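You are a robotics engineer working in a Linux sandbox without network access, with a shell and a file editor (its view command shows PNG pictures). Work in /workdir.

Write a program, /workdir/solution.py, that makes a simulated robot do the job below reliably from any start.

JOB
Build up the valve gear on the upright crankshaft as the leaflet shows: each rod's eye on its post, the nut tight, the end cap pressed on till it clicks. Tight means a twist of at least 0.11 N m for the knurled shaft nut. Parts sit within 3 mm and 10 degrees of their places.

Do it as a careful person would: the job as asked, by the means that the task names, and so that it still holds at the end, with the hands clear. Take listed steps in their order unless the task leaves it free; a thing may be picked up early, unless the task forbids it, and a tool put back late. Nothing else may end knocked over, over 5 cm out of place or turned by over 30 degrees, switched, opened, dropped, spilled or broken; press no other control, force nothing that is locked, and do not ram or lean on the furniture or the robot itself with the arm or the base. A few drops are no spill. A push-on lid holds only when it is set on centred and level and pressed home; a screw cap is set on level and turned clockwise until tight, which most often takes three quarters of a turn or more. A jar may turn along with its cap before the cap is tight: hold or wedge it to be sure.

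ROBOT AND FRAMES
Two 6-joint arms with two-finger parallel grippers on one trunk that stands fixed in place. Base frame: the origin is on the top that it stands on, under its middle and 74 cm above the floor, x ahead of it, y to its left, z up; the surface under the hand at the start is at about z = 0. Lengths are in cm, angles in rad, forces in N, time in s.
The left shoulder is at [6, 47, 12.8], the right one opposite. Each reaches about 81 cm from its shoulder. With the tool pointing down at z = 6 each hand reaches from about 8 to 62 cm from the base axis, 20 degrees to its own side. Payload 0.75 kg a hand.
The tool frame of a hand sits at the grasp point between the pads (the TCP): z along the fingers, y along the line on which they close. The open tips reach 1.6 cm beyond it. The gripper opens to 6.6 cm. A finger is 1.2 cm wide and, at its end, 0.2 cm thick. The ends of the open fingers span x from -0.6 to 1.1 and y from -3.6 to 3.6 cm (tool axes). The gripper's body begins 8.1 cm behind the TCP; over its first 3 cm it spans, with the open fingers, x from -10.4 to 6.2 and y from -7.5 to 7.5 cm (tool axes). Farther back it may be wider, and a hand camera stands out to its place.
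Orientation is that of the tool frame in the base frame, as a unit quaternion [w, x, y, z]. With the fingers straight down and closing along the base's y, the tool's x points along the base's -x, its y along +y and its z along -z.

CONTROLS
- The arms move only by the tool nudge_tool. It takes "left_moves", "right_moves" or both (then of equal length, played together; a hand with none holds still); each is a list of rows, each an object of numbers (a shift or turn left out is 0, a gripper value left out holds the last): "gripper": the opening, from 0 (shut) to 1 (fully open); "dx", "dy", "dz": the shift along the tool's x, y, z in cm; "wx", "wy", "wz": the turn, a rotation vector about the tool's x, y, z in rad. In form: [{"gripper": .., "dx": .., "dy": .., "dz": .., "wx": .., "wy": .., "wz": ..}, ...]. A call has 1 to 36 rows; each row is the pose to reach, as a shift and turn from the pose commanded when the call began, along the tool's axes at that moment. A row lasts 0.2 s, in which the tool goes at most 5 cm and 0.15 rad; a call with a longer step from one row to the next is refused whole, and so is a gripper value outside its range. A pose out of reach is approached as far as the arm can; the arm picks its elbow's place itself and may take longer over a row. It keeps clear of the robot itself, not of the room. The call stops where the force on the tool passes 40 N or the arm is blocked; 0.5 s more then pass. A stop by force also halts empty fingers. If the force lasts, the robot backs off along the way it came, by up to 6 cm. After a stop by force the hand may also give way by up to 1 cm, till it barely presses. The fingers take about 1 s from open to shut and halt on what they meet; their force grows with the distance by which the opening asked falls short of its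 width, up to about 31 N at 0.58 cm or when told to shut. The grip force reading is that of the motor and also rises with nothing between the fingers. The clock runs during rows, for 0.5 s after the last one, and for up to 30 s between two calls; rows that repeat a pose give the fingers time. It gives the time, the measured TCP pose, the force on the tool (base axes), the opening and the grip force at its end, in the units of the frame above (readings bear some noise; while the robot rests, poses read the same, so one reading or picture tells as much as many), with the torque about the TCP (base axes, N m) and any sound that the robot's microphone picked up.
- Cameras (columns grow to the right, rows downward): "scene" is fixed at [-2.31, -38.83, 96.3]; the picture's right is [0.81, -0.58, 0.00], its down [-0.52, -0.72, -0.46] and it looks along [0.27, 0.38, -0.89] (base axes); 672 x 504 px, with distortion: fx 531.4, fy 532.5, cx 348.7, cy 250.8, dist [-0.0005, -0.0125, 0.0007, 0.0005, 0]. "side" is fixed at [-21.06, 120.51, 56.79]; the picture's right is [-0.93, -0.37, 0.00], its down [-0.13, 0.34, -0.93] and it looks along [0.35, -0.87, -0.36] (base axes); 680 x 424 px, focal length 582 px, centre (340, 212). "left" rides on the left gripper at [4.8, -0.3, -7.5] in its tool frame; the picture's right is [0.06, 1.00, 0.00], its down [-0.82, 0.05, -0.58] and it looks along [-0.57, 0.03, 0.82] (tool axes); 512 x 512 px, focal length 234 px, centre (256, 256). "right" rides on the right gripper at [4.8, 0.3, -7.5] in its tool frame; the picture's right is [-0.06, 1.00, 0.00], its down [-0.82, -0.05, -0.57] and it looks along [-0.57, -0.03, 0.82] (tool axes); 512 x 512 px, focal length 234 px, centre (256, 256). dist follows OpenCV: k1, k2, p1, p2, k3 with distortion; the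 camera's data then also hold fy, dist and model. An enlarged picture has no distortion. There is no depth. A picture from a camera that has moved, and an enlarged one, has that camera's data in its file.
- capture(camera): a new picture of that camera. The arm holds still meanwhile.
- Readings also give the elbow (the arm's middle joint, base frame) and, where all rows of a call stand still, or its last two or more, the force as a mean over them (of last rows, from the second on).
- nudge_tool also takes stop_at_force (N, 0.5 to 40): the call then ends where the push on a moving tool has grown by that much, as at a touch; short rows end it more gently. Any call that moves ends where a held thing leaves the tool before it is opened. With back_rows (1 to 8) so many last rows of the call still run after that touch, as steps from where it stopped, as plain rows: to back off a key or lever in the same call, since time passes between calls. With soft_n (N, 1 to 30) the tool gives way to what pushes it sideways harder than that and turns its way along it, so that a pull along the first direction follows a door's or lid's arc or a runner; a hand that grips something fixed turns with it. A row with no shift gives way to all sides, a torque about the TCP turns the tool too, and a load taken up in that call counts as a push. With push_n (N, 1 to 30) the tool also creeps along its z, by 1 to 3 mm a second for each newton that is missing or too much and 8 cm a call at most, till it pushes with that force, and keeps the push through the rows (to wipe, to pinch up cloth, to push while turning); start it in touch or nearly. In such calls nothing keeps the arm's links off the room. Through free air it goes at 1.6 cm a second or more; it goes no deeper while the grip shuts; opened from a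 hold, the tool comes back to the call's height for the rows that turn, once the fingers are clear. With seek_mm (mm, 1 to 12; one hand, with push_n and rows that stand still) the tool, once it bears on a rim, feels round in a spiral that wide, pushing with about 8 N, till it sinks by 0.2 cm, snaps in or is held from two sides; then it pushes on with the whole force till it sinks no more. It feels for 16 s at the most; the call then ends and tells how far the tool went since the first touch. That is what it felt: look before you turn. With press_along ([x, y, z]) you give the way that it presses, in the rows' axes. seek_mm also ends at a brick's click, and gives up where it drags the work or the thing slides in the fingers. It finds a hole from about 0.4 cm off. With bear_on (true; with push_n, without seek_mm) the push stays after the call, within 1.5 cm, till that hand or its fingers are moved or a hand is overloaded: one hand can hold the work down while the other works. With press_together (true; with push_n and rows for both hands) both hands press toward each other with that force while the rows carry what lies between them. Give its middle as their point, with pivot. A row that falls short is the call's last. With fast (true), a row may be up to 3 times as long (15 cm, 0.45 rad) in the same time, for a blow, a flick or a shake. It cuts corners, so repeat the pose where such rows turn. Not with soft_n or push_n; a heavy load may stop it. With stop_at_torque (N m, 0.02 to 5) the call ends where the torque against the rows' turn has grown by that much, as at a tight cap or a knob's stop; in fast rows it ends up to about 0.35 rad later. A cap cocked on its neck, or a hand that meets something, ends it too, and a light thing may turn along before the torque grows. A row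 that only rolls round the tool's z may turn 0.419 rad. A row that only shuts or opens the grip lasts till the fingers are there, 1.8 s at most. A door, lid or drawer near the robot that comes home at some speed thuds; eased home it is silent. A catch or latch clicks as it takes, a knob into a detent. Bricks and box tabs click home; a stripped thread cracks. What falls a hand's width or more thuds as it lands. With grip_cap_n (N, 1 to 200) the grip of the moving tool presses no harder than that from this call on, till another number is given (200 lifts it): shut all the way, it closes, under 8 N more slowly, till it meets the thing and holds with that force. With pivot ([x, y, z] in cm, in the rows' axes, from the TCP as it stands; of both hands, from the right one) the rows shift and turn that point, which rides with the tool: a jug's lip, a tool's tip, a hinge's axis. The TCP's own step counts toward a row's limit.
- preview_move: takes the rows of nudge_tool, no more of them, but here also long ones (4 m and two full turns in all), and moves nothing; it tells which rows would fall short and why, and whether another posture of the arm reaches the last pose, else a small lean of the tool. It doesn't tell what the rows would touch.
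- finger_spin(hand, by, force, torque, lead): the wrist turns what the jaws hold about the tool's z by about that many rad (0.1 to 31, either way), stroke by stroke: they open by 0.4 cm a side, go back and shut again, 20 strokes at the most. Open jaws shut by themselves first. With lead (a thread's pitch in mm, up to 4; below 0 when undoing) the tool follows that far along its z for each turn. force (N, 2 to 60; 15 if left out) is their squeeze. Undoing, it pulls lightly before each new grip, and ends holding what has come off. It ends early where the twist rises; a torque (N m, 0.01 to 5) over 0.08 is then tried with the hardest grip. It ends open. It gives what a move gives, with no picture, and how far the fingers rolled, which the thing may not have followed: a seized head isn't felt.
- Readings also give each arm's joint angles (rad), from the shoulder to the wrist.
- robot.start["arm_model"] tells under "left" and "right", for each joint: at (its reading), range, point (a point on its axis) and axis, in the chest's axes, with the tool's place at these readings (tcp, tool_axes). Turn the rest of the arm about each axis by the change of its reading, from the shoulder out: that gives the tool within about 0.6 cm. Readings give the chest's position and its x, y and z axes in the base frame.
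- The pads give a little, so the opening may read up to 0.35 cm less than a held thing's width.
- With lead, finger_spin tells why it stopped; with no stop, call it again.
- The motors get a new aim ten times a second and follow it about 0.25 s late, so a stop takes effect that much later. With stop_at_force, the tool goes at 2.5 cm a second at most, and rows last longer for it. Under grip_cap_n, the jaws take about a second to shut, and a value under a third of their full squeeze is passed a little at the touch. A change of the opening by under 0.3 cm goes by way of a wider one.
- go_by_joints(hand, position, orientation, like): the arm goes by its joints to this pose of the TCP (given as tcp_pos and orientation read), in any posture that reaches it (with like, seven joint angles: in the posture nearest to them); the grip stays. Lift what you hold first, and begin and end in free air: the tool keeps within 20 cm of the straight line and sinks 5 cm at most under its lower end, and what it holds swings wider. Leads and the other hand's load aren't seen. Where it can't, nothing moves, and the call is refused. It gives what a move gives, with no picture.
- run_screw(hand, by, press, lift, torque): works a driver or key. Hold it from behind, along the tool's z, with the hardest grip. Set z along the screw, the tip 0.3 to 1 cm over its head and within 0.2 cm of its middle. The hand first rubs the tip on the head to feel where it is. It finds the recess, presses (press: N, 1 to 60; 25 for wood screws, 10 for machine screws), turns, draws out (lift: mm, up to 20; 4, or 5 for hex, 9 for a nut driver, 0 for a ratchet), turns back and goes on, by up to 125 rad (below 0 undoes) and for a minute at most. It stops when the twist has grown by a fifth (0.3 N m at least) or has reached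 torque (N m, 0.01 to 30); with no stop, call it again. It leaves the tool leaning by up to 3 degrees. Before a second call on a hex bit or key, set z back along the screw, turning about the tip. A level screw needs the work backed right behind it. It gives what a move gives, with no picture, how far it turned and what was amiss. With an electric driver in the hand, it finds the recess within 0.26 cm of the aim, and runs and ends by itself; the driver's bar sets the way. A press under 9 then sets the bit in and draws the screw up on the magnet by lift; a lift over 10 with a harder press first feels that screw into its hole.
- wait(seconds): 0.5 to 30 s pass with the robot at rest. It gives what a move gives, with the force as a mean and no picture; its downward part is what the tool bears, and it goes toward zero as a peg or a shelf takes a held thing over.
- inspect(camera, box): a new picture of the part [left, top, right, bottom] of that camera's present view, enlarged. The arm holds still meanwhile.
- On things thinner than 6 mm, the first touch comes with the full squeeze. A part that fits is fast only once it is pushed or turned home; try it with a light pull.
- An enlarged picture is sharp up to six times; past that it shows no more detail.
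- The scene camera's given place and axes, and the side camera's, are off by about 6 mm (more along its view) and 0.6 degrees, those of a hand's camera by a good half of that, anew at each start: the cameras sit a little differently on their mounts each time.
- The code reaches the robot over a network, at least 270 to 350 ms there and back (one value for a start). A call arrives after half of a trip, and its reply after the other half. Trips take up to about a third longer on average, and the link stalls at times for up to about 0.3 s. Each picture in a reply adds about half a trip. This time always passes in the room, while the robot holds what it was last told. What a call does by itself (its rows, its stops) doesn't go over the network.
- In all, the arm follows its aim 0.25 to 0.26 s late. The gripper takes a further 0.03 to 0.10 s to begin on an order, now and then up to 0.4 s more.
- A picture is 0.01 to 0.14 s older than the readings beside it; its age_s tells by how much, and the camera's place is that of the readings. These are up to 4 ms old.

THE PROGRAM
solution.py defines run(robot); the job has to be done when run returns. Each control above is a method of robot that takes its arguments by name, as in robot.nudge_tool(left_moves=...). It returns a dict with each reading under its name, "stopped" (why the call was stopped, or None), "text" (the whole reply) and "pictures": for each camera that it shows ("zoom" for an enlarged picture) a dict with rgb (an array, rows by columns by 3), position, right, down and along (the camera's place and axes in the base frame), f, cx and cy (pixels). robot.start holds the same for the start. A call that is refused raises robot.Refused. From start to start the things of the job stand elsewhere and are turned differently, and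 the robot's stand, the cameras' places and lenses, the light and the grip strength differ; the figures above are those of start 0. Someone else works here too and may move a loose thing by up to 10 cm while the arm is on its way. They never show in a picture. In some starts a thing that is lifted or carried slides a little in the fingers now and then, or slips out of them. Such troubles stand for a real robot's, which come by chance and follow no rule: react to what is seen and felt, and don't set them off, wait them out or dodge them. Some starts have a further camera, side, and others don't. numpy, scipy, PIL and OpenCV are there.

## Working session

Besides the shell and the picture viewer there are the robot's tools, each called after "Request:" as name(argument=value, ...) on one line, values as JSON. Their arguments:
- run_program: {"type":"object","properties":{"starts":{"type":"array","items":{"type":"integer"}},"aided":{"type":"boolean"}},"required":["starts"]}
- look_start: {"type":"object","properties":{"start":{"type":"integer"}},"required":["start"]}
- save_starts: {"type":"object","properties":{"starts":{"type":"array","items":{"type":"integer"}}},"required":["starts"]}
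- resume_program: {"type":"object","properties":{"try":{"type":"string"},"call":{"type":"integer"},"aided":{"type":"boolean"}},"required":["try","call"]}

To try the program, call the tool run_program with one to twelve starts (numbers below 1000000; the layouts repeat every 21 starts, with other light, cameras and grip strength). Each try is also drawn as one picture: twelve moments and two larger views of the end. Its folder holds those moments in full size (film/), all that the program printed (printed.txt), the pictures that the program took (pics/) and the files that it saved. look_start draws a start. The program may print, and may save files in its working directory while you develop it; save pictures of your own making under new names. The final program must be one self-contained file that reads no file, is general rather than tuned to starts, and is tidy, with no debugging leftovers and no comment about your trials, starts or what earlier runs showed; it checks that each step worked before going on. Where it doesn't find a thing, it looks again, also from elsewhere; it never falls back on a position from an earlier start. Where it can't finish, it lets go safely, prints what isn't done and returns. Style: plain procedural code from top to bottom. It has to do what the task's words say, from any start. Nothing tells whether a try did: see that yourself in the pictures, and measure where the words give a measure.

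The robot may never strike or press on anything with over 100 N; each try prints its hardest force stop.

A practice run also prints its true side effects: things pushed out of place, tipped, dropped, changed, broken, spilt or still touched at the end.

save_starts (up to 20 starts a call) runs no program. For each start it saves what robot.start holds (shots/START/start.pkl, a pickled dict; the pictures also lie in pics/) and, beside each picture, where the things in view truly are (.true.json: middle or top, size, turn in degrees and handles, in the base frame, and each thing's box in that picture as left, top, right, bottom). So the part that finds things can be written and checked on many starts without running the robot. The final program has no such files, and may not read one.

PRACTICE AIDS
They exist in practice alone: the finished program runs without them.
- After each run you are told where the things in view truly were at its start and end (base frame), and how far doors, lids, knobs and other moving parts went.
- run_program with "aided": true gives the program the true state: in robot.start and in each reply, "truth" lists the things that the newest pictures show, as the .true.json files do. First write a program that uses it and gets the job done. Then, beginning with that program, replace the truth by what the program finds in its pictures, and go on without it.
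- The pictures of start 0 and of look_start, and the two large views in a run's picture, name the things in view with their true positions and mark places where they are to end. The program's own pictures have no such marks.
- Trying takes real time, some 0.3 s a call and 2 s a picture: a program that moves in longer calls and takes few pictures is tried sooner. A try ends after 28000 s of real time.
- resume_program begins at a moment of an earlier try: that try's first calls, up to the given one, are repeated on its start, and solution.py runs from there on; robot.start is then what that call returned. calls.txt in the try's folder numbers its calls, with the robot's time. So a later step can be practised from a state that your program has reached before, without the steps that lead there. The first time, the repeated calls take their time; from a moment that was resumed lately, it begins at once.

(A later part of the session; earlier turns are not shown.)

```bash
cd /workdir; cat dev/src/j_assemble.py dev/src/k_main.py
```

```text
# ---------------------------------------------------------------- putting the parts on

FEEL_ROUND = [(0, 0, 0)] * 2 + [(r * np.cos(a), r * np.sin(a), 0) for r in (0.16, 0.3) for a in np.radians([0, 120, 240, 60, 180, 300])]
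LOWEST_TIPS, LOWEST_ROD = STUD_TOP - 9.3, STUD_TOP - 10.05
THREAD_TOP, PITCH, FREE_TURN, TIGHT = 18.2, 0.125, 26.0, 0.16


def carry(hand, goal, speed=0.8, **options):
    """Moves the held part straight to goal."""
    start = held_pose(hand)
    count = int(norm((goal - start)[:3, 3]) / speed) + 1
    path = [eased(hand, between(start, goal, (i + 1) / count), state[hand]["held"], 0.24) for i in range(count)]
    if any(q is None for q in path):
        raise Trouble("a place on the stand is out of reach")
    follow(hand, path, 1.5 * speed, **options)


def peck(hand, goal, depth, tolerance):
    """Aims the wrist so that the part will pass through goal, then lowers it by the shoulder to depth below that."""
    held = state[hand]["held"]
    home_in(hand, goal, held, tolerance, np.inf, 0.2 * tolerance, 8)
    q = state[hand]["q"].copy()
    q[1] = trimmed(hand, shifted(goal, -UP * depth), held)[1]
    follow(hand, [q], 0.35, free=False)


def pass_edge(hand, seat, edge, through, tolerance):
    """Lowers the held part past the height of an edge to the height through, feeling round if it is held up."""
    for offset in FEEL_ROUND:
        goal = shifted(at_height(seat, edge), state[hand]["bias"] + offset)
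        carry(hand, shifted(goal, UP * 0.5))
        peck(hand, goal, edge - through + 0.5, tolerance)
        if through <= held_pose(hand)[2, 3] < edge - 0.15:
            carry(hand, at_height(held_pose(hand), through - 0.5), 0.4, free=False)
        print('peck',edge,np.array(offset),(held_pose(hand)-at_height(seat,0))[:3,3],state['reply'][hand+'_ft_force'])
        if held_pose(hand)[2, 3] < through:
            return
        carry(hand, at_height(held_pose(hand), edge + 0.6))
        look_at_held(hand, True)
    raise Trouble("the %s does not go on" % state[hand]["holds"])


def lower_to(hand, seat, z):
    """Slides the held part down the shaft to the height z."""
    while held_pose(hand)[2, 3] > z + 0.45:
        height = max(z, held_pose(hand)[2, 3] - 3)
        carry(hand, shifted(at_height(seat, height), state[hand]["bias"]), free=False)
        if held_pose(hand)[2, 3] > height + 1.0:
            raise Trouble("the %s jams on the way down" % state[hand]["holds"])
        if height == z:
            break


def push_till_click(hand, seat):
    for z in np.arange(seat[2, 3] - 0.3, seat[2, 3] - 3.5, -0.3):
        if state["clicked"] or state["reply"][hand + "_ft_force"][2] > 28:
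            break
        carry(hand, shifted(at_height(seat, z), state[hand]["bias"]), 0.3, free=False)
        print('push',(held_pose(hand)-seat)[:3,3],state['reply'][hand+'_ft_force'],state['reply'].get('heard'))


def is_seated(name, T, seat):
    """Whether a part at T is down on its seat; the nut may also be anywhere on the thread."""
    turned, above = abs(wrap(heading(T) - heading(seat))) * PARTS[name]["keyed"], (T - seat)[2, 3]
    highest = THREAD_TOP - seat[2, 3] if name == "nut" else 0
    return norm((T - seat)[:2, 3]) < 0.3 and -0.35 < above < highest + 0.35 and tilt(T) < 0.12 and turned < 0.15


def look_at_seat(hand, name, seat):
    """Makes sure that a part that has been let go is on its seat, and learns from it just where the shaft is."""
    camera = camera_pose(hand)
    picture = photograph(hand, outline_points(name, seat), 1.3)
    covered = behind(bare_stand(), inv(camera) @ state["stand"], behind_fingers(hand))
    T, score = measure(picture, camera, name, seat, 0.5, np.radians([-4, 0, 4]), (0.2, 0.2, 0.3, 0.03, 0.03, 0.1), covered)
    note('seat',name,picture,inv(camera)@T,score,to_vector(inv(seat)@T),covered=covered)
    if score < PARTS[name]["least"] or not is_seated(name, T, seat):
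        raise Trouble("the %s is not on its seat" % name)
    state[hand]["bias"] += 0.4 * ((T - seat)[:3, 3] * [1, 1, 0] - state[hand]["bias"])


def withdraw(hand):
    """Raises the hand over the top of the stud."""
    carry(hand, at_height(held_pose(hand), OVER_STUD), 2.0)


def stand_has_moved(hand):
    """Looks whether the stand is still in its place, and notes the new one if it is not."""
    picture, camera, covered = photograph(hand), camera_pose(hand), behind_hand(hand)
    T, score, _ = fit([picture], built_stand(), inv(camera) @ state["stand"], 5, 0.15, (0.3, 0.3, 0.3, 0.003, 0.003, 0.03), covered)
    note('stand','',picture,T,score,to_vector(inv(state["stand"])@camera@T@pose(UP*17))-[0,0,17,0,0,0],model=built_stand(),covered=covered)
    score, T = (score, camera @ T) if score > 0.72 else search_stand(picture, camera, covered)
    stand = upright(*apply(T, UP * SHOULDER_TOP)[:2], 0, heading(T))
    if score < 0.72 or norm((stand - state["stand"])[:2, 3]) < 0.5 and abs(wrap(heading(stand) - heading(state["stand"]))) < 0.04:
        return False
    print('STAND MOVED',score,stand[:3,3],heading(stand))
    state["stand"] = stand
    for either in HANDS:
        state[either]["bias"] = np.zeros(3)
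    return True


def seat_for(hand, index):
    seat = delivery(hand, index, state[hand]["held"])
    if seat is None:
        raise Trouble("the %s cannot be put on as it sits in the fingers" % STEPS[index][0])
    return seat


def bring_over_stud(hand, index):
    state["carrier"] = hand
    for _ in range(3):
        travel(hand, eased(hand, at_height(seat_for(hand, index), OVER_STUD), state[hand]["held"]))
        if not look_at_held(hand):
            raise Trouble("the %s is not seen in the fingers" % STEPS[index][0])
        if not stand_has_moved(hand):
            break
    return seat_for(hand, index)


def slip_on(hand, index):
    """Puts the held part on the shaft, takes it down to its seat, or the nut to the thread, and lets go."""
    name, seat = STEPS[index][0], bring_over_stud(hand, index)
    rest = at_height(seat, THREAD_TOP) if name == "nut" else seat
    z, state["clicked"] = rest[2, 3], False
    if PARTS[name]["length"]:
        carry(hand, shifted(at_height(seat, z + 2.2), state[hand]["bias"]), 1.5)
        look_at_held(hand, True)
        pass_edge(hand, seat, z + PIN_LENGTH, z + 0.65, 0.05)
        lowest = max(z, LOWEST_ROD)
    else:
        pass_edge(hand, seat, STUD_TOP, STUD_TOP - 0.4, 0.06 if name == "cap" else 0.1)
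        if z < SHOULDER_TOP:
            pass_edge(hand, seat, SHOULDER_TOP, SHOULDER_TOP - 0.4, 0.06)
        lowest = max(z, LOWEST_TIPS - PARTS[name]["tips"])
    lower_to(hand, seat, lowest)
    if name == "cap":
        push_till_click(hand, seat)
    elif lowest == z:
        carry(hand, shifted(rest, state[hand]["bias"] - UP * 0.6), 0.4, free=False, rest=2)
    print('bottom',(held_pose(hand)-seat)[:3,3],state['reply'][hand+'_ft_force'])
    state["lost"] = seat[:3, 3]
    open_fingers(hand)
    look_at_seat(hand, name, rest)


def on_axis(hand, z):
    """The pose of a round part on the shaft at the height z, turned as the hand is."""
    return upright(*(state["stand"][:3, 3] + state[hand]["bias"])[:2], z, heading(held_pose(hand)))


def grip_nut(hand, seat):
    """Winds the open hand back and shuts it on the nut, with the wrist's axis on the stud."""
    z = max(seat[2, 3], THREAD_TOP - state["turned"] * PITCH / (2 * np.pi))
    grip(hand, 3.3)
    if held_pose(hand)[2, 3] > z + 0.8:
        carry(hand, on_axis(hand, z))
    roll(hand, -6)
    home_in(hand, on_axis(hand, z), state[hand]["held"], 0.07, 0.15, 1)
    grip(hand, 0)
    if not fingers_hold(hand, "nut"):
        raise Trouble("the fingers did not close on the nut")
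    carry(hand, shifted(held_pose(hand), -UP * 0.1), 0.3, free=False)


def stroke(hand):
    """Turns the nut as far as the wrist goes: at once while it runs free, then step by step. Returns whether it is tight."""
    if state["turned"] < FREE_TURN:
        before, state["turned"] = state["turned"], FREE_TURN
        state["turned"] = before + roll(hand, 6, 0.3, stop_at_torque=0.15)
        print('stroke %.1f %.3f'%(state['turned'],twist(hand)),(held_pose(hand)-state['stand'])[:3,3])
        return False
    twists, start = [0.0] * 5, held_pose(hand)
    while -SIDE[hand] * state[hand]["aim"][5] < JOINT_HIGH[5] - 0.1 and norm((held_pose(hand) - start)[:2, 3]) < 0.3:
        state["turned"] += roll(hand, 0.1 if max(twists[-2:]) > 0.12 else 0.25)
        twists.append(twist(hand))
        if np.mean(twists[-5:]) > TIGHT:
            print('tight %.1f'%state['turned'],np.array(twists[5:]).round(2),(held_pose(hand)-state['stand'])[:3,3])
            return True
    print('steps %.1f'%state['turned'],np.array(twists[5:]).round(2),(held_pose(hand)-state['stand'])[:3,3])
    return False


def tighten(hand, seat):
    state[hand]["held"] = pose(UP * (PINCH[2] + PARTS["nut"]["tips"]), HEAD_DOWN)
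    for _ in range(14):
        grip_nut(hand, seat)
        if stroke(hand):
            grip(hand, opening_for("nut"))
            roll(hand, SIDE[hand] * state[hand]["q"][5])
            look_at_seat(hand, "nut", seat)
            return
    raise Trouble("the nut does not come tight")


def press_home(hand, seat):
    """Presses the cap with the shut fingertips."""
    withdraw(hand)
    grip(hand, 0)
    state[hand]["held"] = pose(PINCH + UP * PARTS["cap"]["height"], HEAD_DOWN)
    carry(hand, on_axis(hand, seat[2, 3] + 0.8))
    home_in(hand, on_axis(hand, seat[2, 3] + 0.8), state[hand]["held"], 0.07, 0.3, 1)
    push_till_click(hand, on_axis(hand, seat[2, 3]))
    carry(hand, on_axis(hand, seat[2, 3] + 0.8))
    grip(hand, FULL_OPENING)
    look_at_seat(hand, "cap", seat)
    if not state["clicked"]:
        raise Trouble("the cap does not click")

# ---------------------------------------------------------------- setting things right after a mishap

def near_shaft(place, reach):
    return place is not None and norm((place - state["stand"][:3, 3])[:2]) < reach


def lift_clear(hand, name):
    """Notes whether the part has gone from the fingers, and raises the hand straight off the work."""
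    arm = state[hand]
    if arm["holds"]:
        grip(hand, 0, 6)
        if not fingers_hold(hand, arm["holds"]):
            state["lost"], state["carrier"], arm["holds"] = held_pose(hand)[:3, 3], hand, None
            print('LOST',name,state['lost'],arm['width'],where(name))
    if not arm["holds"] and arm["width"] < opening_for(name) - 0.3:
        grip(hand, opening_for(name))
    if arm["adrift"]:
        swing(hand, arm["q"])
    T = tool_pose(hand)
    if near_shaft(T[:3, 3], 4.5) and SHAFT_FOOT < T[2, 3] < OVER_STUD + 1:
        withdraw(hand)
    elif T[2, 3] < HOVER:
        follow(hand, straight(hand, T, shifted(T, UP * 4)) or [arm["q"]], 2.0)


def free_hands(index):
    """Gets both hands clear of the work, and empty."""
    for hand in HANDS:
        lift_clear(hand, STEPS[index][0])
        if state[hand]["holds"]:
            set_down(hand, index)


def look_on_shaft(hand, index):
    """The pose of a step's part if it hangs or sits anywhere on the shaft, else None."""
    name, seat = STEPS[index][0], state["stand"] @ STEPS[index][1]
    make_way(hand)
    grip(hand, FULL_OPENING)
    travel(hand, eased(hand, at_height(seat_for(hand, index), OVER_STUD), state[hand]["held"]))
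    stand_has_moved(hand)
    seat, camera = state["stand"] @ STEPS[index][1], camera_pose(hand)
    guesses = [at_height(seat, z) for z in (seat[2, 3], seat[2, 3] + 1, SHOULDER_TOP, STUD_TOP) if z >= seat[2, 3]]
    picture = photograph(hand, np.vstack([outline_points(name, T) for T in guesses]), 1.3)
    covered, found = behind(built_stand(), inv(camera) @ state["stand"], behind_fingers(hand)), []
    for guess in guesses:
        rod = PARTS[name]["length"] > 0
        T = measure(picture, camera, name, guess, 1.0, np.radians(np.arange(0, 360, 5)), (0.3, 0.3, 0.3, 0.08, 0.08, 0.1), covered, rod)[0]
        found.append((likeness(picture, camera, name, T, covered), T))
    match, T = max(found, key=lambda f: f[0])
    note('shaft',name,picture,inv(camera)@T,match,(to_vector(inv(seat)@T),[round(float(f[0]),2) for f in found],where(name)),covered=covered)
    return T if match > 0.5 else None


def take_off(hand, name, T):
    """Takes a part that sits badly on the shaft and lifts it off again."""
    T = upright(*T[:2, 3], max(T[2, 3], LOWEST_ROD), heading(T))
    if not PARTS[name]["length"]:
        state[hand]["held"] = inv(grasp_pose(name, T, pitched(heading(tool_pose(hand)), 0))) @ T
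    grip(hand, opening_for(name))
    carry(hand, at_height(T, OVER_STUD))
    carry(hand, T, 1.5)
    home_in(hand, T, state[hand]["held"], 0.1, 0.12, 0.03, 4)
    grip(hand, 0)
    if not fingers_hold(hand, name):
        raise Trouble("the fingers did not close on the %s" % name)
    state[hand]["holds"], state["lost"] = name, None
    withdraw(hand)


# ---------------------------------------------------------------- the job

def get_ready():
    """Finds the stand and the leaflet, learns the arms' errors and looks over the table."""
    find_stand()
    find_leaflet()
    for hand, views in zip(HANDS[::1 if state["stand"][1, 3] > 0 else -1], (6, 5)):
        calibrate(hand, views)
    find_leaflet()
    print('stand',state['stand'][:3,3],heading(state['stand']))
    for place in table_places():
        overlook(place)
    print('loose',[(i['name'],round(float(i['score']),2)) for i in state['loose']])


def try_step(index):
    """Does a step from wherever an earlier attempt has left it."""
    name, hand = STEPS[index][0], state["carrier"]
    T = look_on_shaft(hand, index) if hand and near_shaft(state["lost"], 6) else None
    if T is None:
        hand = fetch(index)
        slip_on(hand, index)
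    elif not is_seated(name, T, state["stand"] @ STEPS[index][1]):
        take_off(hand, name, T)
        slip_on(hand, index)
    if name == "nut":
        tighten(hand, state["stand"] @ STEPS[index][1])
    if name == "cap" and not state["clicked"]:
        press_home(hand, state["stand"] @ STEPS[index][1])
    withdraw(hand)


def do_step(index, attempts=10):
    state.update(lost=None, carrier=None)
    for attempt in range(attempts):
        try:
            if attempt:
                free_hands(index)
            return try_step(index)
        except (Trouble, state["robot"].Refused) as trouble:
            print('TROUBLE',trouble)
            if attempt == attempts - 1 or isinstance(trouble, Missing):
                raise


def let_go():
    """Puts down what the hands hold, as well as can be."""
    for _ in range(3):
        try:
            return free_hands(state["built"])
        except (Trouble, state["robot"].Refused):
            continue


def run(robot):
    begin(robot)
    try:
        get_ready()
        for index in range(len(STEPS)):
            save('step%d'%index)
            do_step(index)
            state["built"] += 1
            print('DONE',index,STEPS[index][0])
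    except (Trouble, robot.Refused) as trouble:
        print("Not done, because %s: %s." % (trouble, ", ".join(name for name, _ in STEPS[state["built"]:])))
        if "leaflet" not in state:
            return
        let_go()
    for hand in HANDS:
        try:
            park(hand)
        except (Trouble, robot.Refused) as trouble:
            print("The %s hand is not parked, because %s." % (hand, trouble))
```

```bash
cd /workdir; ls dev runs; for f in dev/build.py dev/ed.py dev/dev_tools.py dev/experiments.py dev/harness.py; do echo "=== $f"; cat $f; done
```

```text
dev:
__pycache__
aided.py
ba.py
build.py
clean.py
clean_018.py
close_test.py
core.py
det0.py
det0_eval.py
det1.py
det2.py
det3.py
dev_tools.py
dv.py
ed.py
experiments.py
gal.py
harness.py
lags.py
leaflets.pkl
lib0.py
looks.py
mont.py
parts_ba.py
plan_test.py
rims.py
src
src_016
src_017
stand_ba.py
stats.py
undef.py
vis.py

runs:
003_start1
004_start1
005_start1
006_start0
006_start1
006_start11
006_start6
007_start0
007_start10
007_start5
008_start0
008_start10
008_start5
009_start0
009_start10
009_start2
010_start0
011_start0
012_start0
012_start10
012_start12
012_start14
012_start18
012_start4
013_start18
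014_start0
014_start10
015_start10
016_start1
016_start2
016_start3
016_start5
016_start7
016_start8
017_start11
017_start12
017_start13
017_start15
017_start16
017_start17
017_start19
017_start20
017_start24
017_start4
017_start6
017_start9
018_start25
018_start45
019_start104
019_start109
020_start11
020_start12
020_start13
020_start15
020_start16
020_start17
020_start19
020_start20
020_start6
020_start9
=== dev/build.py
"""Joins the source pieces into dev/core.py and dev/clean.py; 'clean' or 'dev' as argument also writes solution.py."""
import glob,os,re,sys
d=os.path.dirname(os.path.abspath(__file__))
src=''.join(open(f).read() for f in sorted(glob.glob(d+'/src/*.py'))).rstrip()+'\n'
open(d+'/core.py','w').write(src)
lines=[l for l in src.split('\n') if not re.match(r"\s*(print\('|note\(|note_survey\(|save\()",l)]
clean='\n'.join(lines).replace('.Refused as refusal:','.Refused:')
open(d+'/clean.py','w').write(clean)
if 'clean' in sys.argv: open(d+'/../solution.py','w').write(clean)
if 'dev' in sys.argv: open(d+'/../solution.py','w').write("""import sys; sys.path.insert(0,'/workdir/dev')
import core, harness, dev_tools
def run(robot): harness.wrap(dev_tools.dispatch,robot)
""")
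=== dev/ed.py
import os
D='/workdir/dev/src/'
def path(f): return D+[n for n in os.listdir(D) if n.startswith(f+'_')][0]
def sub(f,a,b,n=1):
    f=path(f); s=open(f).read(); assert s.count(a)==n,(f,a,s.count(a)); open(f,'w').write(s.replace(a,b))
def span(f,a,b,new):
    f=path(f); s=open(f).read(); i=s.index(a); j=s.index(b,i) if b else len(s); open(f,'w').write(s[:i]+new+s[j:])
=== dev/dev_tools.py
"""Development only: notes, overlays, checkpoints."""
import core, pickle, os, numpy as np, cv2, harness
from core import *
import dv
def note(kind,name,picture,T,score,extra='',model=None,covered=None):
    n=state['robot'].n-1
    print(kind,name,'%.2f'%score,extra)
    os.makedirs('notes',exist_ok=True)
    cv2.imwrite(f'notes/{n:04d}_{kind}.jpg',dv.label(dv.draw(picture,model or PARTS[name],T,0.08 if model is None else 0.15,covered),f'{n} {kind} {name} {score:.2f}'))
core.note=note
def save(tag,**more):
    d={k:v for k,v in state.items() if k not in('robot','reply')}
    pickle.dump((d,more),open(f'state_{tag}.pkl','wb')); print('CHECKPOINT',tag,'call',state['robot'].n-1,'t',state['reply']['time'])
def restore(robot,path):
    d,more=pickle.load(open(path,'rb')); state.clear(); state.update(d); state['robot']=robot; take_readings(robot.start); return more
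TRUE={'bush':'bush','bright sheave':'bright','black sheave':'black ecc','brass sheave':'brass','bronze rod':'strap','green rod':'green','collar':'collar','flywheel':'flywheel','coupling':'coupling','nut':'nut','cap':'end cap'}
def true_pose(name,t):
    m=PARTS[name]; c=np.array([*t['centre'][:2],t['foot_top_z'][0]]); yaw=np.radians(t['yaw']+(0 if m['length'] else 90))
    mid=np.r_[(m['length']-1.15)/2,0,0] if m['length'] else np.r_[m['centre'],0]
    return upright(*c,yaw)@pose(-mid)
def truth(name=None):
    ts=state['reply'].get('truth') or []
    return [(t['name'][:12],t['centre'],t.get('yaw'),t.get('tilt')) for t in ts if name is None or TRUE[name] in t['name']]
def note_survey(hand,view,target,items):
    p,cam,cov=view; n=state['robot'].n-1; os.makedirs('notes',exist_ok=True); im=p['rgb'][:,:,::-1].copy()
    for it in items:
        im=dv.draw(p,PARTS[it['name']],inv(cam)@it['pose'],0.25,cov,im=im); u=pixels(p,apply(inv(cam),middle(it['name'],it['pose'])))
        cv2.putText(im,'%s %.2f'%(it['name'],it['score']),(int(u[0])-40,int(u[1])-22),0,.5,(255,0,255),1,cv2.LINE_AA)
    cv2.imwrite(f'notes/{n:04d}_survey.jpg',dv.label(im,f'{n} {hand} {target[:2].round()}'))
    with open('surveys.pkl','ab') as f: pickle.dump(dict(n=n,hand=hand,pic={k:a for k,a in p.items() if isinstance(k,str)},cam=cam,target=target,q=state[hand]['q'],width=state[hand]['width'],built=state['built'],truth=state['robot'].latest.get('truth')),f)
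core.note_survey=note_survey
core.save=save
def kind(t):
    for n,k in TRUE.items():
        if k in t['name'] and 'size' in t and t['size'][0]<11 and 'tray' not in t['name']: return n
def where(name):
    if 'truth' not in state['robot'].start: return ''
    return [(t['centre'],t.get('yaw'),t.get('tilt')) for c in ('scene',) for t in state['robot'].capture(camera=c)['truth'] if kind(t)==name]
core.where=where
def resume(robot,path):
    restore(robot,path)
    def ready(): pass
    try:
        for index in range(state['built'],len(STEPS)):
            save('step%d'%index); do_step(index); state['built']+=1; print('DONE',index,STEPS[index][0])
    except Trouble as e:
        print('Not done',e); let_go()
    for h in HANDS: park(h)
def dispatch(robot):
    import experiments
    start=int(os.getcwd().rsplit('start',1)[1])
    experiments.PLAN.get(start,core.run)(robot)
=== dev/experiments.py
"""Development only: practice set-ups."""
import core, pickle, numpy as np, dev_tools
from core import *
from dev_tools import kind, save
def seen_truth(name):
    return [t for t in state['robot'].latest.get('truth') or [] if kind(t)==name]
def all_truth(name):
    out={}
    for c in ('scene',)+HANDS:
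        for t in state['robot'].capture(camera=c)['truth']:
            if kind(t)==name: out[tuple(t['centre'])]=t
    return list(out.values())
def gallery(name,t,tag):
    """Survey and close pictures of a part, with its truth."""
    c=np.array([*t['centre'][:2],0.2]); rng=state['dice']
    overlook(c+np.r_[rng.uniform(-5,5,2),0.3])
    item={'name':name,'pose':upright(*c,rng.uniform(0,6))@pose(-np.r_[PARTS[name]['centre'],0])}
    for hand in HANDS:
        G=[g for _,g in grips(hand,item,True)]
        if G:
            make_way(hand); grip(hand,6.6)
            for g in (G[0],G[len(G)//2]):
                travel(hand,solve(hand,shifted(g,UP*HOVER)))
                p=photograph(hand,around(c,4),1.05)
                with open('gallery.pkl','ab') as f: pickle.dump(dict(n=state['robot'].n-1,name=name,tag=tag,hand=hand,pic={k:a for k,a in p.items() if isinstance(k,str)},cam=camera_pose(hand),truth=t),f)
            break
def drops(robot):
    begin(robot); get_ready(); save('step0'); rng=np.random.default_rng(5); down=set()
    for index in [0,1,2,5,6,7,9,10,11,12,3]*3:
        name=STEPS[index][0]
        if name in down: continue
        try:
            item,hand,goal,direct=hover_over(index); take(hand,item,goal)
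            a=tool_pose(hand); t=rng.uniform(0,0.7); z=rng.uniform(8,23)
            for _ in range(30):
                p=a[:3,3]+t*(state['stand'][:3,3]-a[:3,3])+rng.normal(0,2,3); p[2]=z
                q=solve(hand,hand_down(hand,p,heading(a),rng.uniform(-0.1,0.3)))
                if q is not None and clearance(hand,q)>3: break
                t*=0.9; z=rng.uniform(8,23)
            travel(hand,q)
            b=solve(hand,shifted(tool_pose(hand),np.r_[rng.normal(0,1.2,2),1]))
            state[hand]['holds']=None
            try: follow(hand,[q if b is None else b],1.0,opening=PARTS[name]['width']+0.15)
            except Trouble as e: print(e)
            grip(hand,6.6); state['lost']=p
            ts=sorted(all_truth(name),key=lambda t:norm(np.array(t['centre'][:2])-p[:2]))
            print('DROP',name,p.round(1),[{k:v for k,v in t.items() if k not in('name','box')} for t in ts[:1]])
            if not ts or abs(ts[0].get('tilt') or 0)>8 or ts[0]['centre'][2]>1.6:
                down.add(name)
                if ts: gallery(name,ts[0],'drop')
            else: overlook(np.r_[ts[0]['centre'][:2],0.5]); state['lost']=None
        except (Trouble,robot.Refused) as e:
            print('TROUBLE',e); down.add(name)
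            try: free_hands(index)
            except Trouble as e: print('TROUBLE2',e)
    for h in HANDS: park(h)
    save('end')
def flips(robot):
    begin(robot); get_ready(); save('step0')
    for index,over in ((0,np.pi),(1,np.pi),(3,1.7),(5,np.pi),(6,np.pi),(9,np.pi),(10,np.pi),(11,np.pi),(12,1.57)):
        name=STEPS[index][0]
        try:
            item,hand,goal,direct=hover_over(index)
            PARTS['fake']={**PARTS[name],'over':over}; item={**item,'name':'fake'}
            if over<3: item['pose']=upright(*middle(name,item['pose']),heading(goal)); PARTS['fake']['centre']=np.zeros(2)
            state['loose']=[o for o in state['loose'] if not overlap(o,item)]
            hand,goal,_=best_grip(item,index); make_way(hand); travel(hand,solve(hand,shifted(goal,UP*HOVER)))
            print('pitch',goal[2,0]); take(hand,item,goal); ok=tip_upright(hand)
            if not ok: set_down(hand,index); state['loose'].pop()
            p=state['lost'] if ok else tool_pose(hand)[:3,3]; state['lost']=None
            ts=sorted(all_truth(name),key=lambda t:norm(np.array(t['centre'][:2])-p[:2]))
            print('FLIP',name,ok,p.round(1),[{k:v for k,v in t.items() if k not in('name','box')} for t in ts[:1]])
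            if ts: gallery(name,ts[0],'flip')
        except (Trouble,robot.Refused) as e:
            print('TROUBLE',e)
            try: free_hands(index)
            except Trouble as e: print('TROUBLE2',e)
    for h in HANDS: park(h)
    save('end')
PLAN={104:drops,109:flips}
=== dev/harness.py
"""Development only: wraps the robot, logs every call to log.pkl, sends prints to out.txt."""
import sys, pickle, time, traceback, numpy as np
class Spy:
    def __init__(s,robot):
        s._r=robot; s.Refused=robot.Refused; s.start=robot.start; s.log=[]; s.n=0
        s._f=open('log.pkl','wb'); s._put('start',{},robot.start)
    def _put(s,name,k,r):
        d={a:b for a,b in r.items() if a!='pictures'}
        d['pictures']={c:{a:b for a,b in p.items() if a!='rgb'} for c,p in r.get('pictures',{}).items()}
        pickle.dump((s.n,name,k,d),s._f); s._f.flush(); s.n+=1
    def __getattr__(s,name):
        f=getattr(s._r,name)
        def g(**k):
            r=f(**k); s._put(name,k,r); s.latest=r
            return r
        return g
class Stamp:
    def __init__(s,f,spy): s.f=f; s.spy=spy; s.nl=True
    def write(s,t):
        if s.nl and t.strip(): s.f.write(f'[{s.spy.n-1}] ')
        s.f.write(t); s.nl=t.endswith('\n'); s.f.flush()
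    def flush(s): pass
def wrap(fn,robot):
    np.set_printoptions(precision=3,suppress=True,linewidth=200)
    spy=Spy(robot); so=sys.stdout; sys.stdout=Stamp(open('out.txt','w'),spy); t0=time.time(); c0=time.process_time()
    try: fn(spy)
    except BaseException: print(traceback.format_exc()); so.write('CRASH '+traceback.format_exc()[-300:])
    finally: sys.stdout=so
    print('wall %.0f cpu %.0f'%(time.time()-t0,time.process_time()-c0))
def load(d):
    out=[]; f=open(d+'/log.pkl','rb')
    try:
        while True: out.append(pickle.load(f))
    except Exception: pass
    return out
def pics(d,want=None):
    import cv2,os,glob
    fs=sorted([f for f in glob.glob(d+'/pics/*.png') if not os.path.basename(f).startswith('000_')],key=lambda f:int(os.path.basename(f).split('_')[0]))
    out=[]; last=None; i=0
    for n,name,k,r in load(d):
        if 'left_tcp_pos' in r: last=r
        for c,p in r['pictures'].items():
            if n==0: f=f'{d}/pics/000_{c}.png'
            else:
                if i>=len(fs): break
                f=fs[i]; i+=1
            if want is not None and n not in want: continue
            if not os.path.exists(f): continue
            p=dict(p); p['rgb']=cv2.imread(f)[:,:,::-1].copy(); p['n']=n; p['cam']=k.get('camera',c); p['read']=last; p['truth']=r.get('truth'); p['zoom']=c=='zoom'; p['file']=f
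            out.append(p)
    return out
```

```bash
cd /workdir; for f in dev/gal.py dev/looks.py dev/rims.py /tmp/r.py dev/det3.py dev/stats.py dev/mont.py; do echo "=== $f"; cat $f; done; ls -la /tmp/looks.pkl
```

```text
=== dev/gal.py
import sys; sys.path.insert(0,'/workdir/dev')
from dv import *
def gallery(*runs):
    out=[]
    for r in runs:
        f=open(f'/workdir/runs/{r}/gallery.pkl','rb')
        try:
            while True: out.append({**pickle.load(f),'run':r})
        except EOFError: pass
    return out
if __name__=='__main__':
    G=gallery(*sys.argv[1:]); ims=[]
    for g in G[::2]:
        im=g['pic']['rgb'][:,:,::-1]; h=len(im); im=cv2.resize(im[h//8:-h//8,h//8:-h//8],(320,320),interpolation=cv2.INTER_AREA)
        ims.append(label(im,'%d %s %s'%(g['n'],g['name'],g['truth']['tilt'])))
    mont(ims,4,320)
=== dev/looks.py
"""Collects all close looks at loose parts with the true trays and parts round them."""
import sys,glob,re; sys.path.insert(0,'/workdir/dev')
from dv import *
import harness,dev_tools,core
def collect(run):
    t=open(run+'/out.txt').read(); step=0; want={}
    for l in t.split('\n'):
        m=re.match(r'\[\d+\] CHECKPOINT step(\d+)',l)
        if m: step=int(m[1])
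        m=re.match(r'\[(\d+)\] look ([a-z ]+?) (\d\.\d\d)',l)
        if m: want[int(m[1])]=(m[2],float(m[3]),step)
    trays={}; at={}
    for n,name,k,r in harness.load(run):
        for th in r.get('truth') or []:
            if 'tray' in th['name']: trays[th['name']]=th
        at[n]=list(trays.values())
    out=[]
    for p in harness.pics(run,want):
        name,score,step=want[p['n']]
        out.append(dict(run=run,n=p['n'],name=name,score=score,step=step,pic=p,trays=at[p['n']] if len(at[p['n']])==2 else list(trays.values())))
    return out
def enter(c):
    d,_=pickle.load(open(f"{c['run']}/state_step{c['step']}.pkl",'rb')); state.clear(); state.update(d); take_readings(c['pic']['read']); h=c['pic']['cam']
    state['shunned']=[]; state['doubted']=[]
    return h,camera_pose(h),behind_work(h)
if __name__=='__main__':
    C=[c for r in sorted(glob.glob('/workdir/runs/016_*')+glob.glob('/workdir/runs/020_*')) for c in collect(r)]
    core.note=lambda *a,**k:0; out=[]
    for c in C:
        if c['score']<0.5: continue
        h,cam,cov=enter(c); tp=tool_pose(h); g=tp[:3,3]+tp[:3,2]*2
        ts=[t for t in c['pic']['truth'] or [] if dev_tools.kind(t)==c['name']]
        if not ts: continue
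        t=min(ts,key=lambda t:norm(np.array(t['centre'][:2])-g[:2])); T=dev_tools.true_pose(c['name'],t)
        ray=pixels(c['pic'],apply(inv(cam),middle(c['name'],T)))
        it=closer_sighting(c['pic'],cam,cov,dict(name=c['name'],pose=T))
        if it is None: continue
        c['item']=it; c['true']=T; c['pic']={k:v for k,v in c['pic'].items() if isinstance(k,str)}; out.append(c)
    pickle.dump(out,open('/tmp/looks.pkl','wb')); print(len(C),len(out)); print(out[0]['trays'])
=== dev/rims.py
import sys; sys.path.insert(0,'/workdir/dev')
from looks import *
C=pickle.load(open('/tmp/looks.pkl','rb'))
def rim_points(c):
    out=[]
    for t in c['trays']:
        a,b=np.array(t['size'][:2])/2-0.15; T=upright(*t['centre'][:2],1.3,np.radians(t['yaw'])); B=box(-a,a,-b,b)
        for p,q in zip(B,np.roll(B,-1,0)): out.append(apply(T,line([*p,0],[*q,0],0.1)[0]))
    # shift from the true frame into the program's
    return np.vstack(out)+np.r_[(middle(c['name'],c['item']['pose'])-middle(c['name'],c['true']))[:2],0]
def rim_gap(c): return gap_to_part(c['name'],c['item']['pose'],rim_points(c)[:,:2]).min()
if __name__=='__main__':
    N=[c for c in C if rim_gap(c)<0.9 and not PARTS[c['name']]['length']]; print(len(N))
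    ims=[]
    for c in N[::max(1,len(N)//20)][:20]:
        h,cam,cov=enter(c); ctr=middle(c['name'],c['item']['pose']); half=min(PARTS[c['name']]['radius']+2.2,5)
        note_clutter(c['pic'],cam,cov,ctr,half+1); near=state['clutter']; near=near[gap_to_part(c['name'],c['item']['pose'],near)>0.35]
        im=cv2.resize(c['pic']['rgb'][:,:,::-1],(256,256),interpolation=cv2.INTER_AREA); k=256/len(c['pic']['rgb'])
        for u in pixels(c['pic'],apply(inv(cam),np.c_[near,np.full(len(near),0.8)])): cv2.circle(im,tuple(int(v*k) for v in np.clip(u,-1e4,1e4)),1,(255,0,255),-1)
        ims.append(label(im,'%s %d %.1f'%(c['run'][-7:],c['n'],rim_gap(c)),col=(255,255,0)))
    mont(ims,5,256)
=== /tmp/r.py
import sys; sys.path.insert(0,'/workdir/dev')
from rims import *
def sharp(c,cam,cov,thr):
    name,T=c['name'],c['item']['pose']; pic=c['pic']
    centre=np.r_[middle(name,T)[:2],1.3]; size,cell=240,0.04
    fat={'solids':[(s+(0,0,0.12) if s.ndim==1 else s,lo,hi+0.05,'') for s,lo,hi,_ in PARTS[name]['solids']]}
    f=abs(plan_view(pic,cam,centre,size,cell,cov)); s=0.025*np.sqrt(f/(1-f+1e-6))
    rows,cols=np.nonzero(s-cv2.GaussianBlur(s,(0,0),3)>thr)
    P=np.c_[(np.c_[cols,rows]-size//2)*cell+centre[:2],np.full(len(rows),1.3)]
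    eye=cam[:3,3]; far=eye+(P-eye)*1.3
    return P[~hidden(apply(inv(T),far),apply(inv(T),eye),fat['solids'])]
N=[c for c in C if rim_gap(c)<0.9 and not PARTS[c['name']]['length']]
N=[c for i,c in enumerate(N) if i==0 or norm((c['pic']['read'][c['pic']['cam']+'_orientation']-np.array(N[i-1]['pic']['read'][N[i-1]['pic']['cam']+'_orientation'])))>0.1]
ims=[]
for c in N[::max(1,len(N)//20)][-20:]:
    h,cam,cov=enter(c); P=sharp(c,cam,cov,float(sys.argv[1]))
    im=cv2.resize(c['pic']['rgb'][:,:,::-1],(256,256),interpolation=cv2.INTER_AREA); k=256/len(c['pic']['rgb'])
    for Q,col in ((P,(255,0,255)),(rim_points(c)[::3],(0,255,0))):
        for u in pixels(c['pic'],apply(inv(cam),Q)):
            if 0<u.min() and u.max()*k<255: im[int(u[1]*k),int(u[0]*k)]=col
    ims.append(label(im,'%s %d %.1f'%(c['run'][-7:],c['n'],rim_gap(c)),col=(255,255,0)))
mont(ims,5,256)
=== dev/det3.py
import sys; sys.path.insert(0,'/workdir/dev')
from det0 import *
for run in sys.argv[1:]:
    S=load(run); true=state['loose']; state['built']=0; state['doubted']=[]; got=[]; t0=time.time()
    for s in S:
        h=s['hand']; state[h]['width']=6.6; state[h]['holds']=None
        core.camera_pose=lambda hand,q=None: s['cam']
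        for it in spot_parts(s['pic'],s['cam'],behind_work(h),np.r_[s['target'],0.5],14): got=with_part(got,it)
    out=[]
    for it in true:
        m=[g for g in got if norm((middle(g['name'],g['pose'])-middle(it['name'],it['pose']))[:2])<1.3]
        got=[g for g in got if all(g is not x for x in m)]
        out.append('%s:'%it['name'][:6]+','.join(('' if g['name']==it['name'] else 'WRONG '+g['name'])+'%.2f'%g['score']+('' if not PARTS[it['name']]['keyed'] or abs(wrap(heading(g['pose'])-heading(it['pose'])))<0.2 else '@') for g in m))
    print(run[5:],'%.0fs'%(time.time()-t0),' '.join(out),'| extra',[(g['name'],round(float(g['score']),2),g['pose'][:2,3].round()) for g in got])
=== dev/stats.py
import sys,re,glob,numpy as np,collections
np.set_printoptions(precision=2,suppress=True,linewidth=220)
runs=[r for a in sys.argv[1:] for r in sorted(glob.glob(f'/workdir/runs/{int(a):03d}_*'))]
vec=lambda s:np.array(s.split(),float)
sc=collections.defaultdict(list); pk=collections.defaultdict(list); off=collections.defaultdict(list)
for r in runs:
    t=open(r+'/out.txt').read(); st=[]; cur=collections.Counter()
    for l in t.split('\n'):
        m=re.match(r'\[\d+\] (stand|look|held|seat) ([a-z ]*?) ?(-?\d\.\d\d) \[([^\]]*)\]',l)
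        if m:
            sc[m[1],m[2]].append(float(m[3])); off[m[1],m[2]].append(vec(m[4]))
            if m[1]=='stand': st.append(np.hypot(*vec(m[4])[:2]))
        m=re.match(r'\[\d+\] peck (\d+\.\d)',l)
        if m: cur[m[1]]+=1
        m=re.match(r'\[\d+\] DONE (\d+) (.*)',l)
        if m: pk[int(m[1]),m[2]].append('/'.join(map(str,cur.values()))); cur=collections.Counter()
    print(r[14:],'stand',np.array(st))
for k in sorted(sc):
    o=np.array(off[k]); print(k,len(sc[k]),'score min %.2f 10%% %.2f med %.2f'%tuple(np.percentile(sc[k],[0,10,50])),'' if k[0]=='look' else 'max off %s'%abs(o).max(0))
for k in sorted(pk): print(k,' '.join(pk[k]))
=== dev/mont.py
import sys,cv2,glob,numpy as np,os
def mont(files,cols,size,out='/tmp/a.png'):
    ims=[]
    for f in files:
        im=cv2.imread(f) if isinstance(f,str) else f
        h,w=im.shape[:2]; k=size/max(h,w)
        im=cv2.resize(im,(int(w*k),int(h*k)),interpolation=cv2.INTER_AREA if k<1 else cv2.INTER_CUBIC)
        if isinstance(f,str): cv2.putText(im,os.path.basename(f)[:-4],(3,14),0,.45,(255,0,255),1)
        ims.append(im)
    H=max(i.shape[0] for i in ims); W=max(i.shape[1] for i in ims)
    ims=[cv2.copyMakeBorder(i,0,H-i.shape[0],0,W-i.shape[1],0) for i in ims]
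    while len(ims)%cols: ims.append(np.zeros_like(ims[0]))
    cv2.imwrite(out,np.vstack([np.hstack(ims[i:i+cols]) for i in range(0,len(ims),cols)]))
if __name__=='__main__':
    run,cols,size=sys.argv[1],int(sys.argv[2]),int(sys.argv[3])
    d=glob.glob(f'/workdir/runs/{int(run):03d}_*')[0]
    fs=[]
    for a in sys.argv[4:]:
        if '-' in a:
            lo,hi=map(int,a.split('-'))
        else: lo=hi=int(a)
        for i in range(lo,hi+1): fs+=sorted(glob.glob(f'{d}/pics/{i:03d}_*.png'))
    mont(fs,cols,size)
-rw-r--r-- 1 agent agent 368585611 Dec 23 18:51 /tmp/looks.pkl
```

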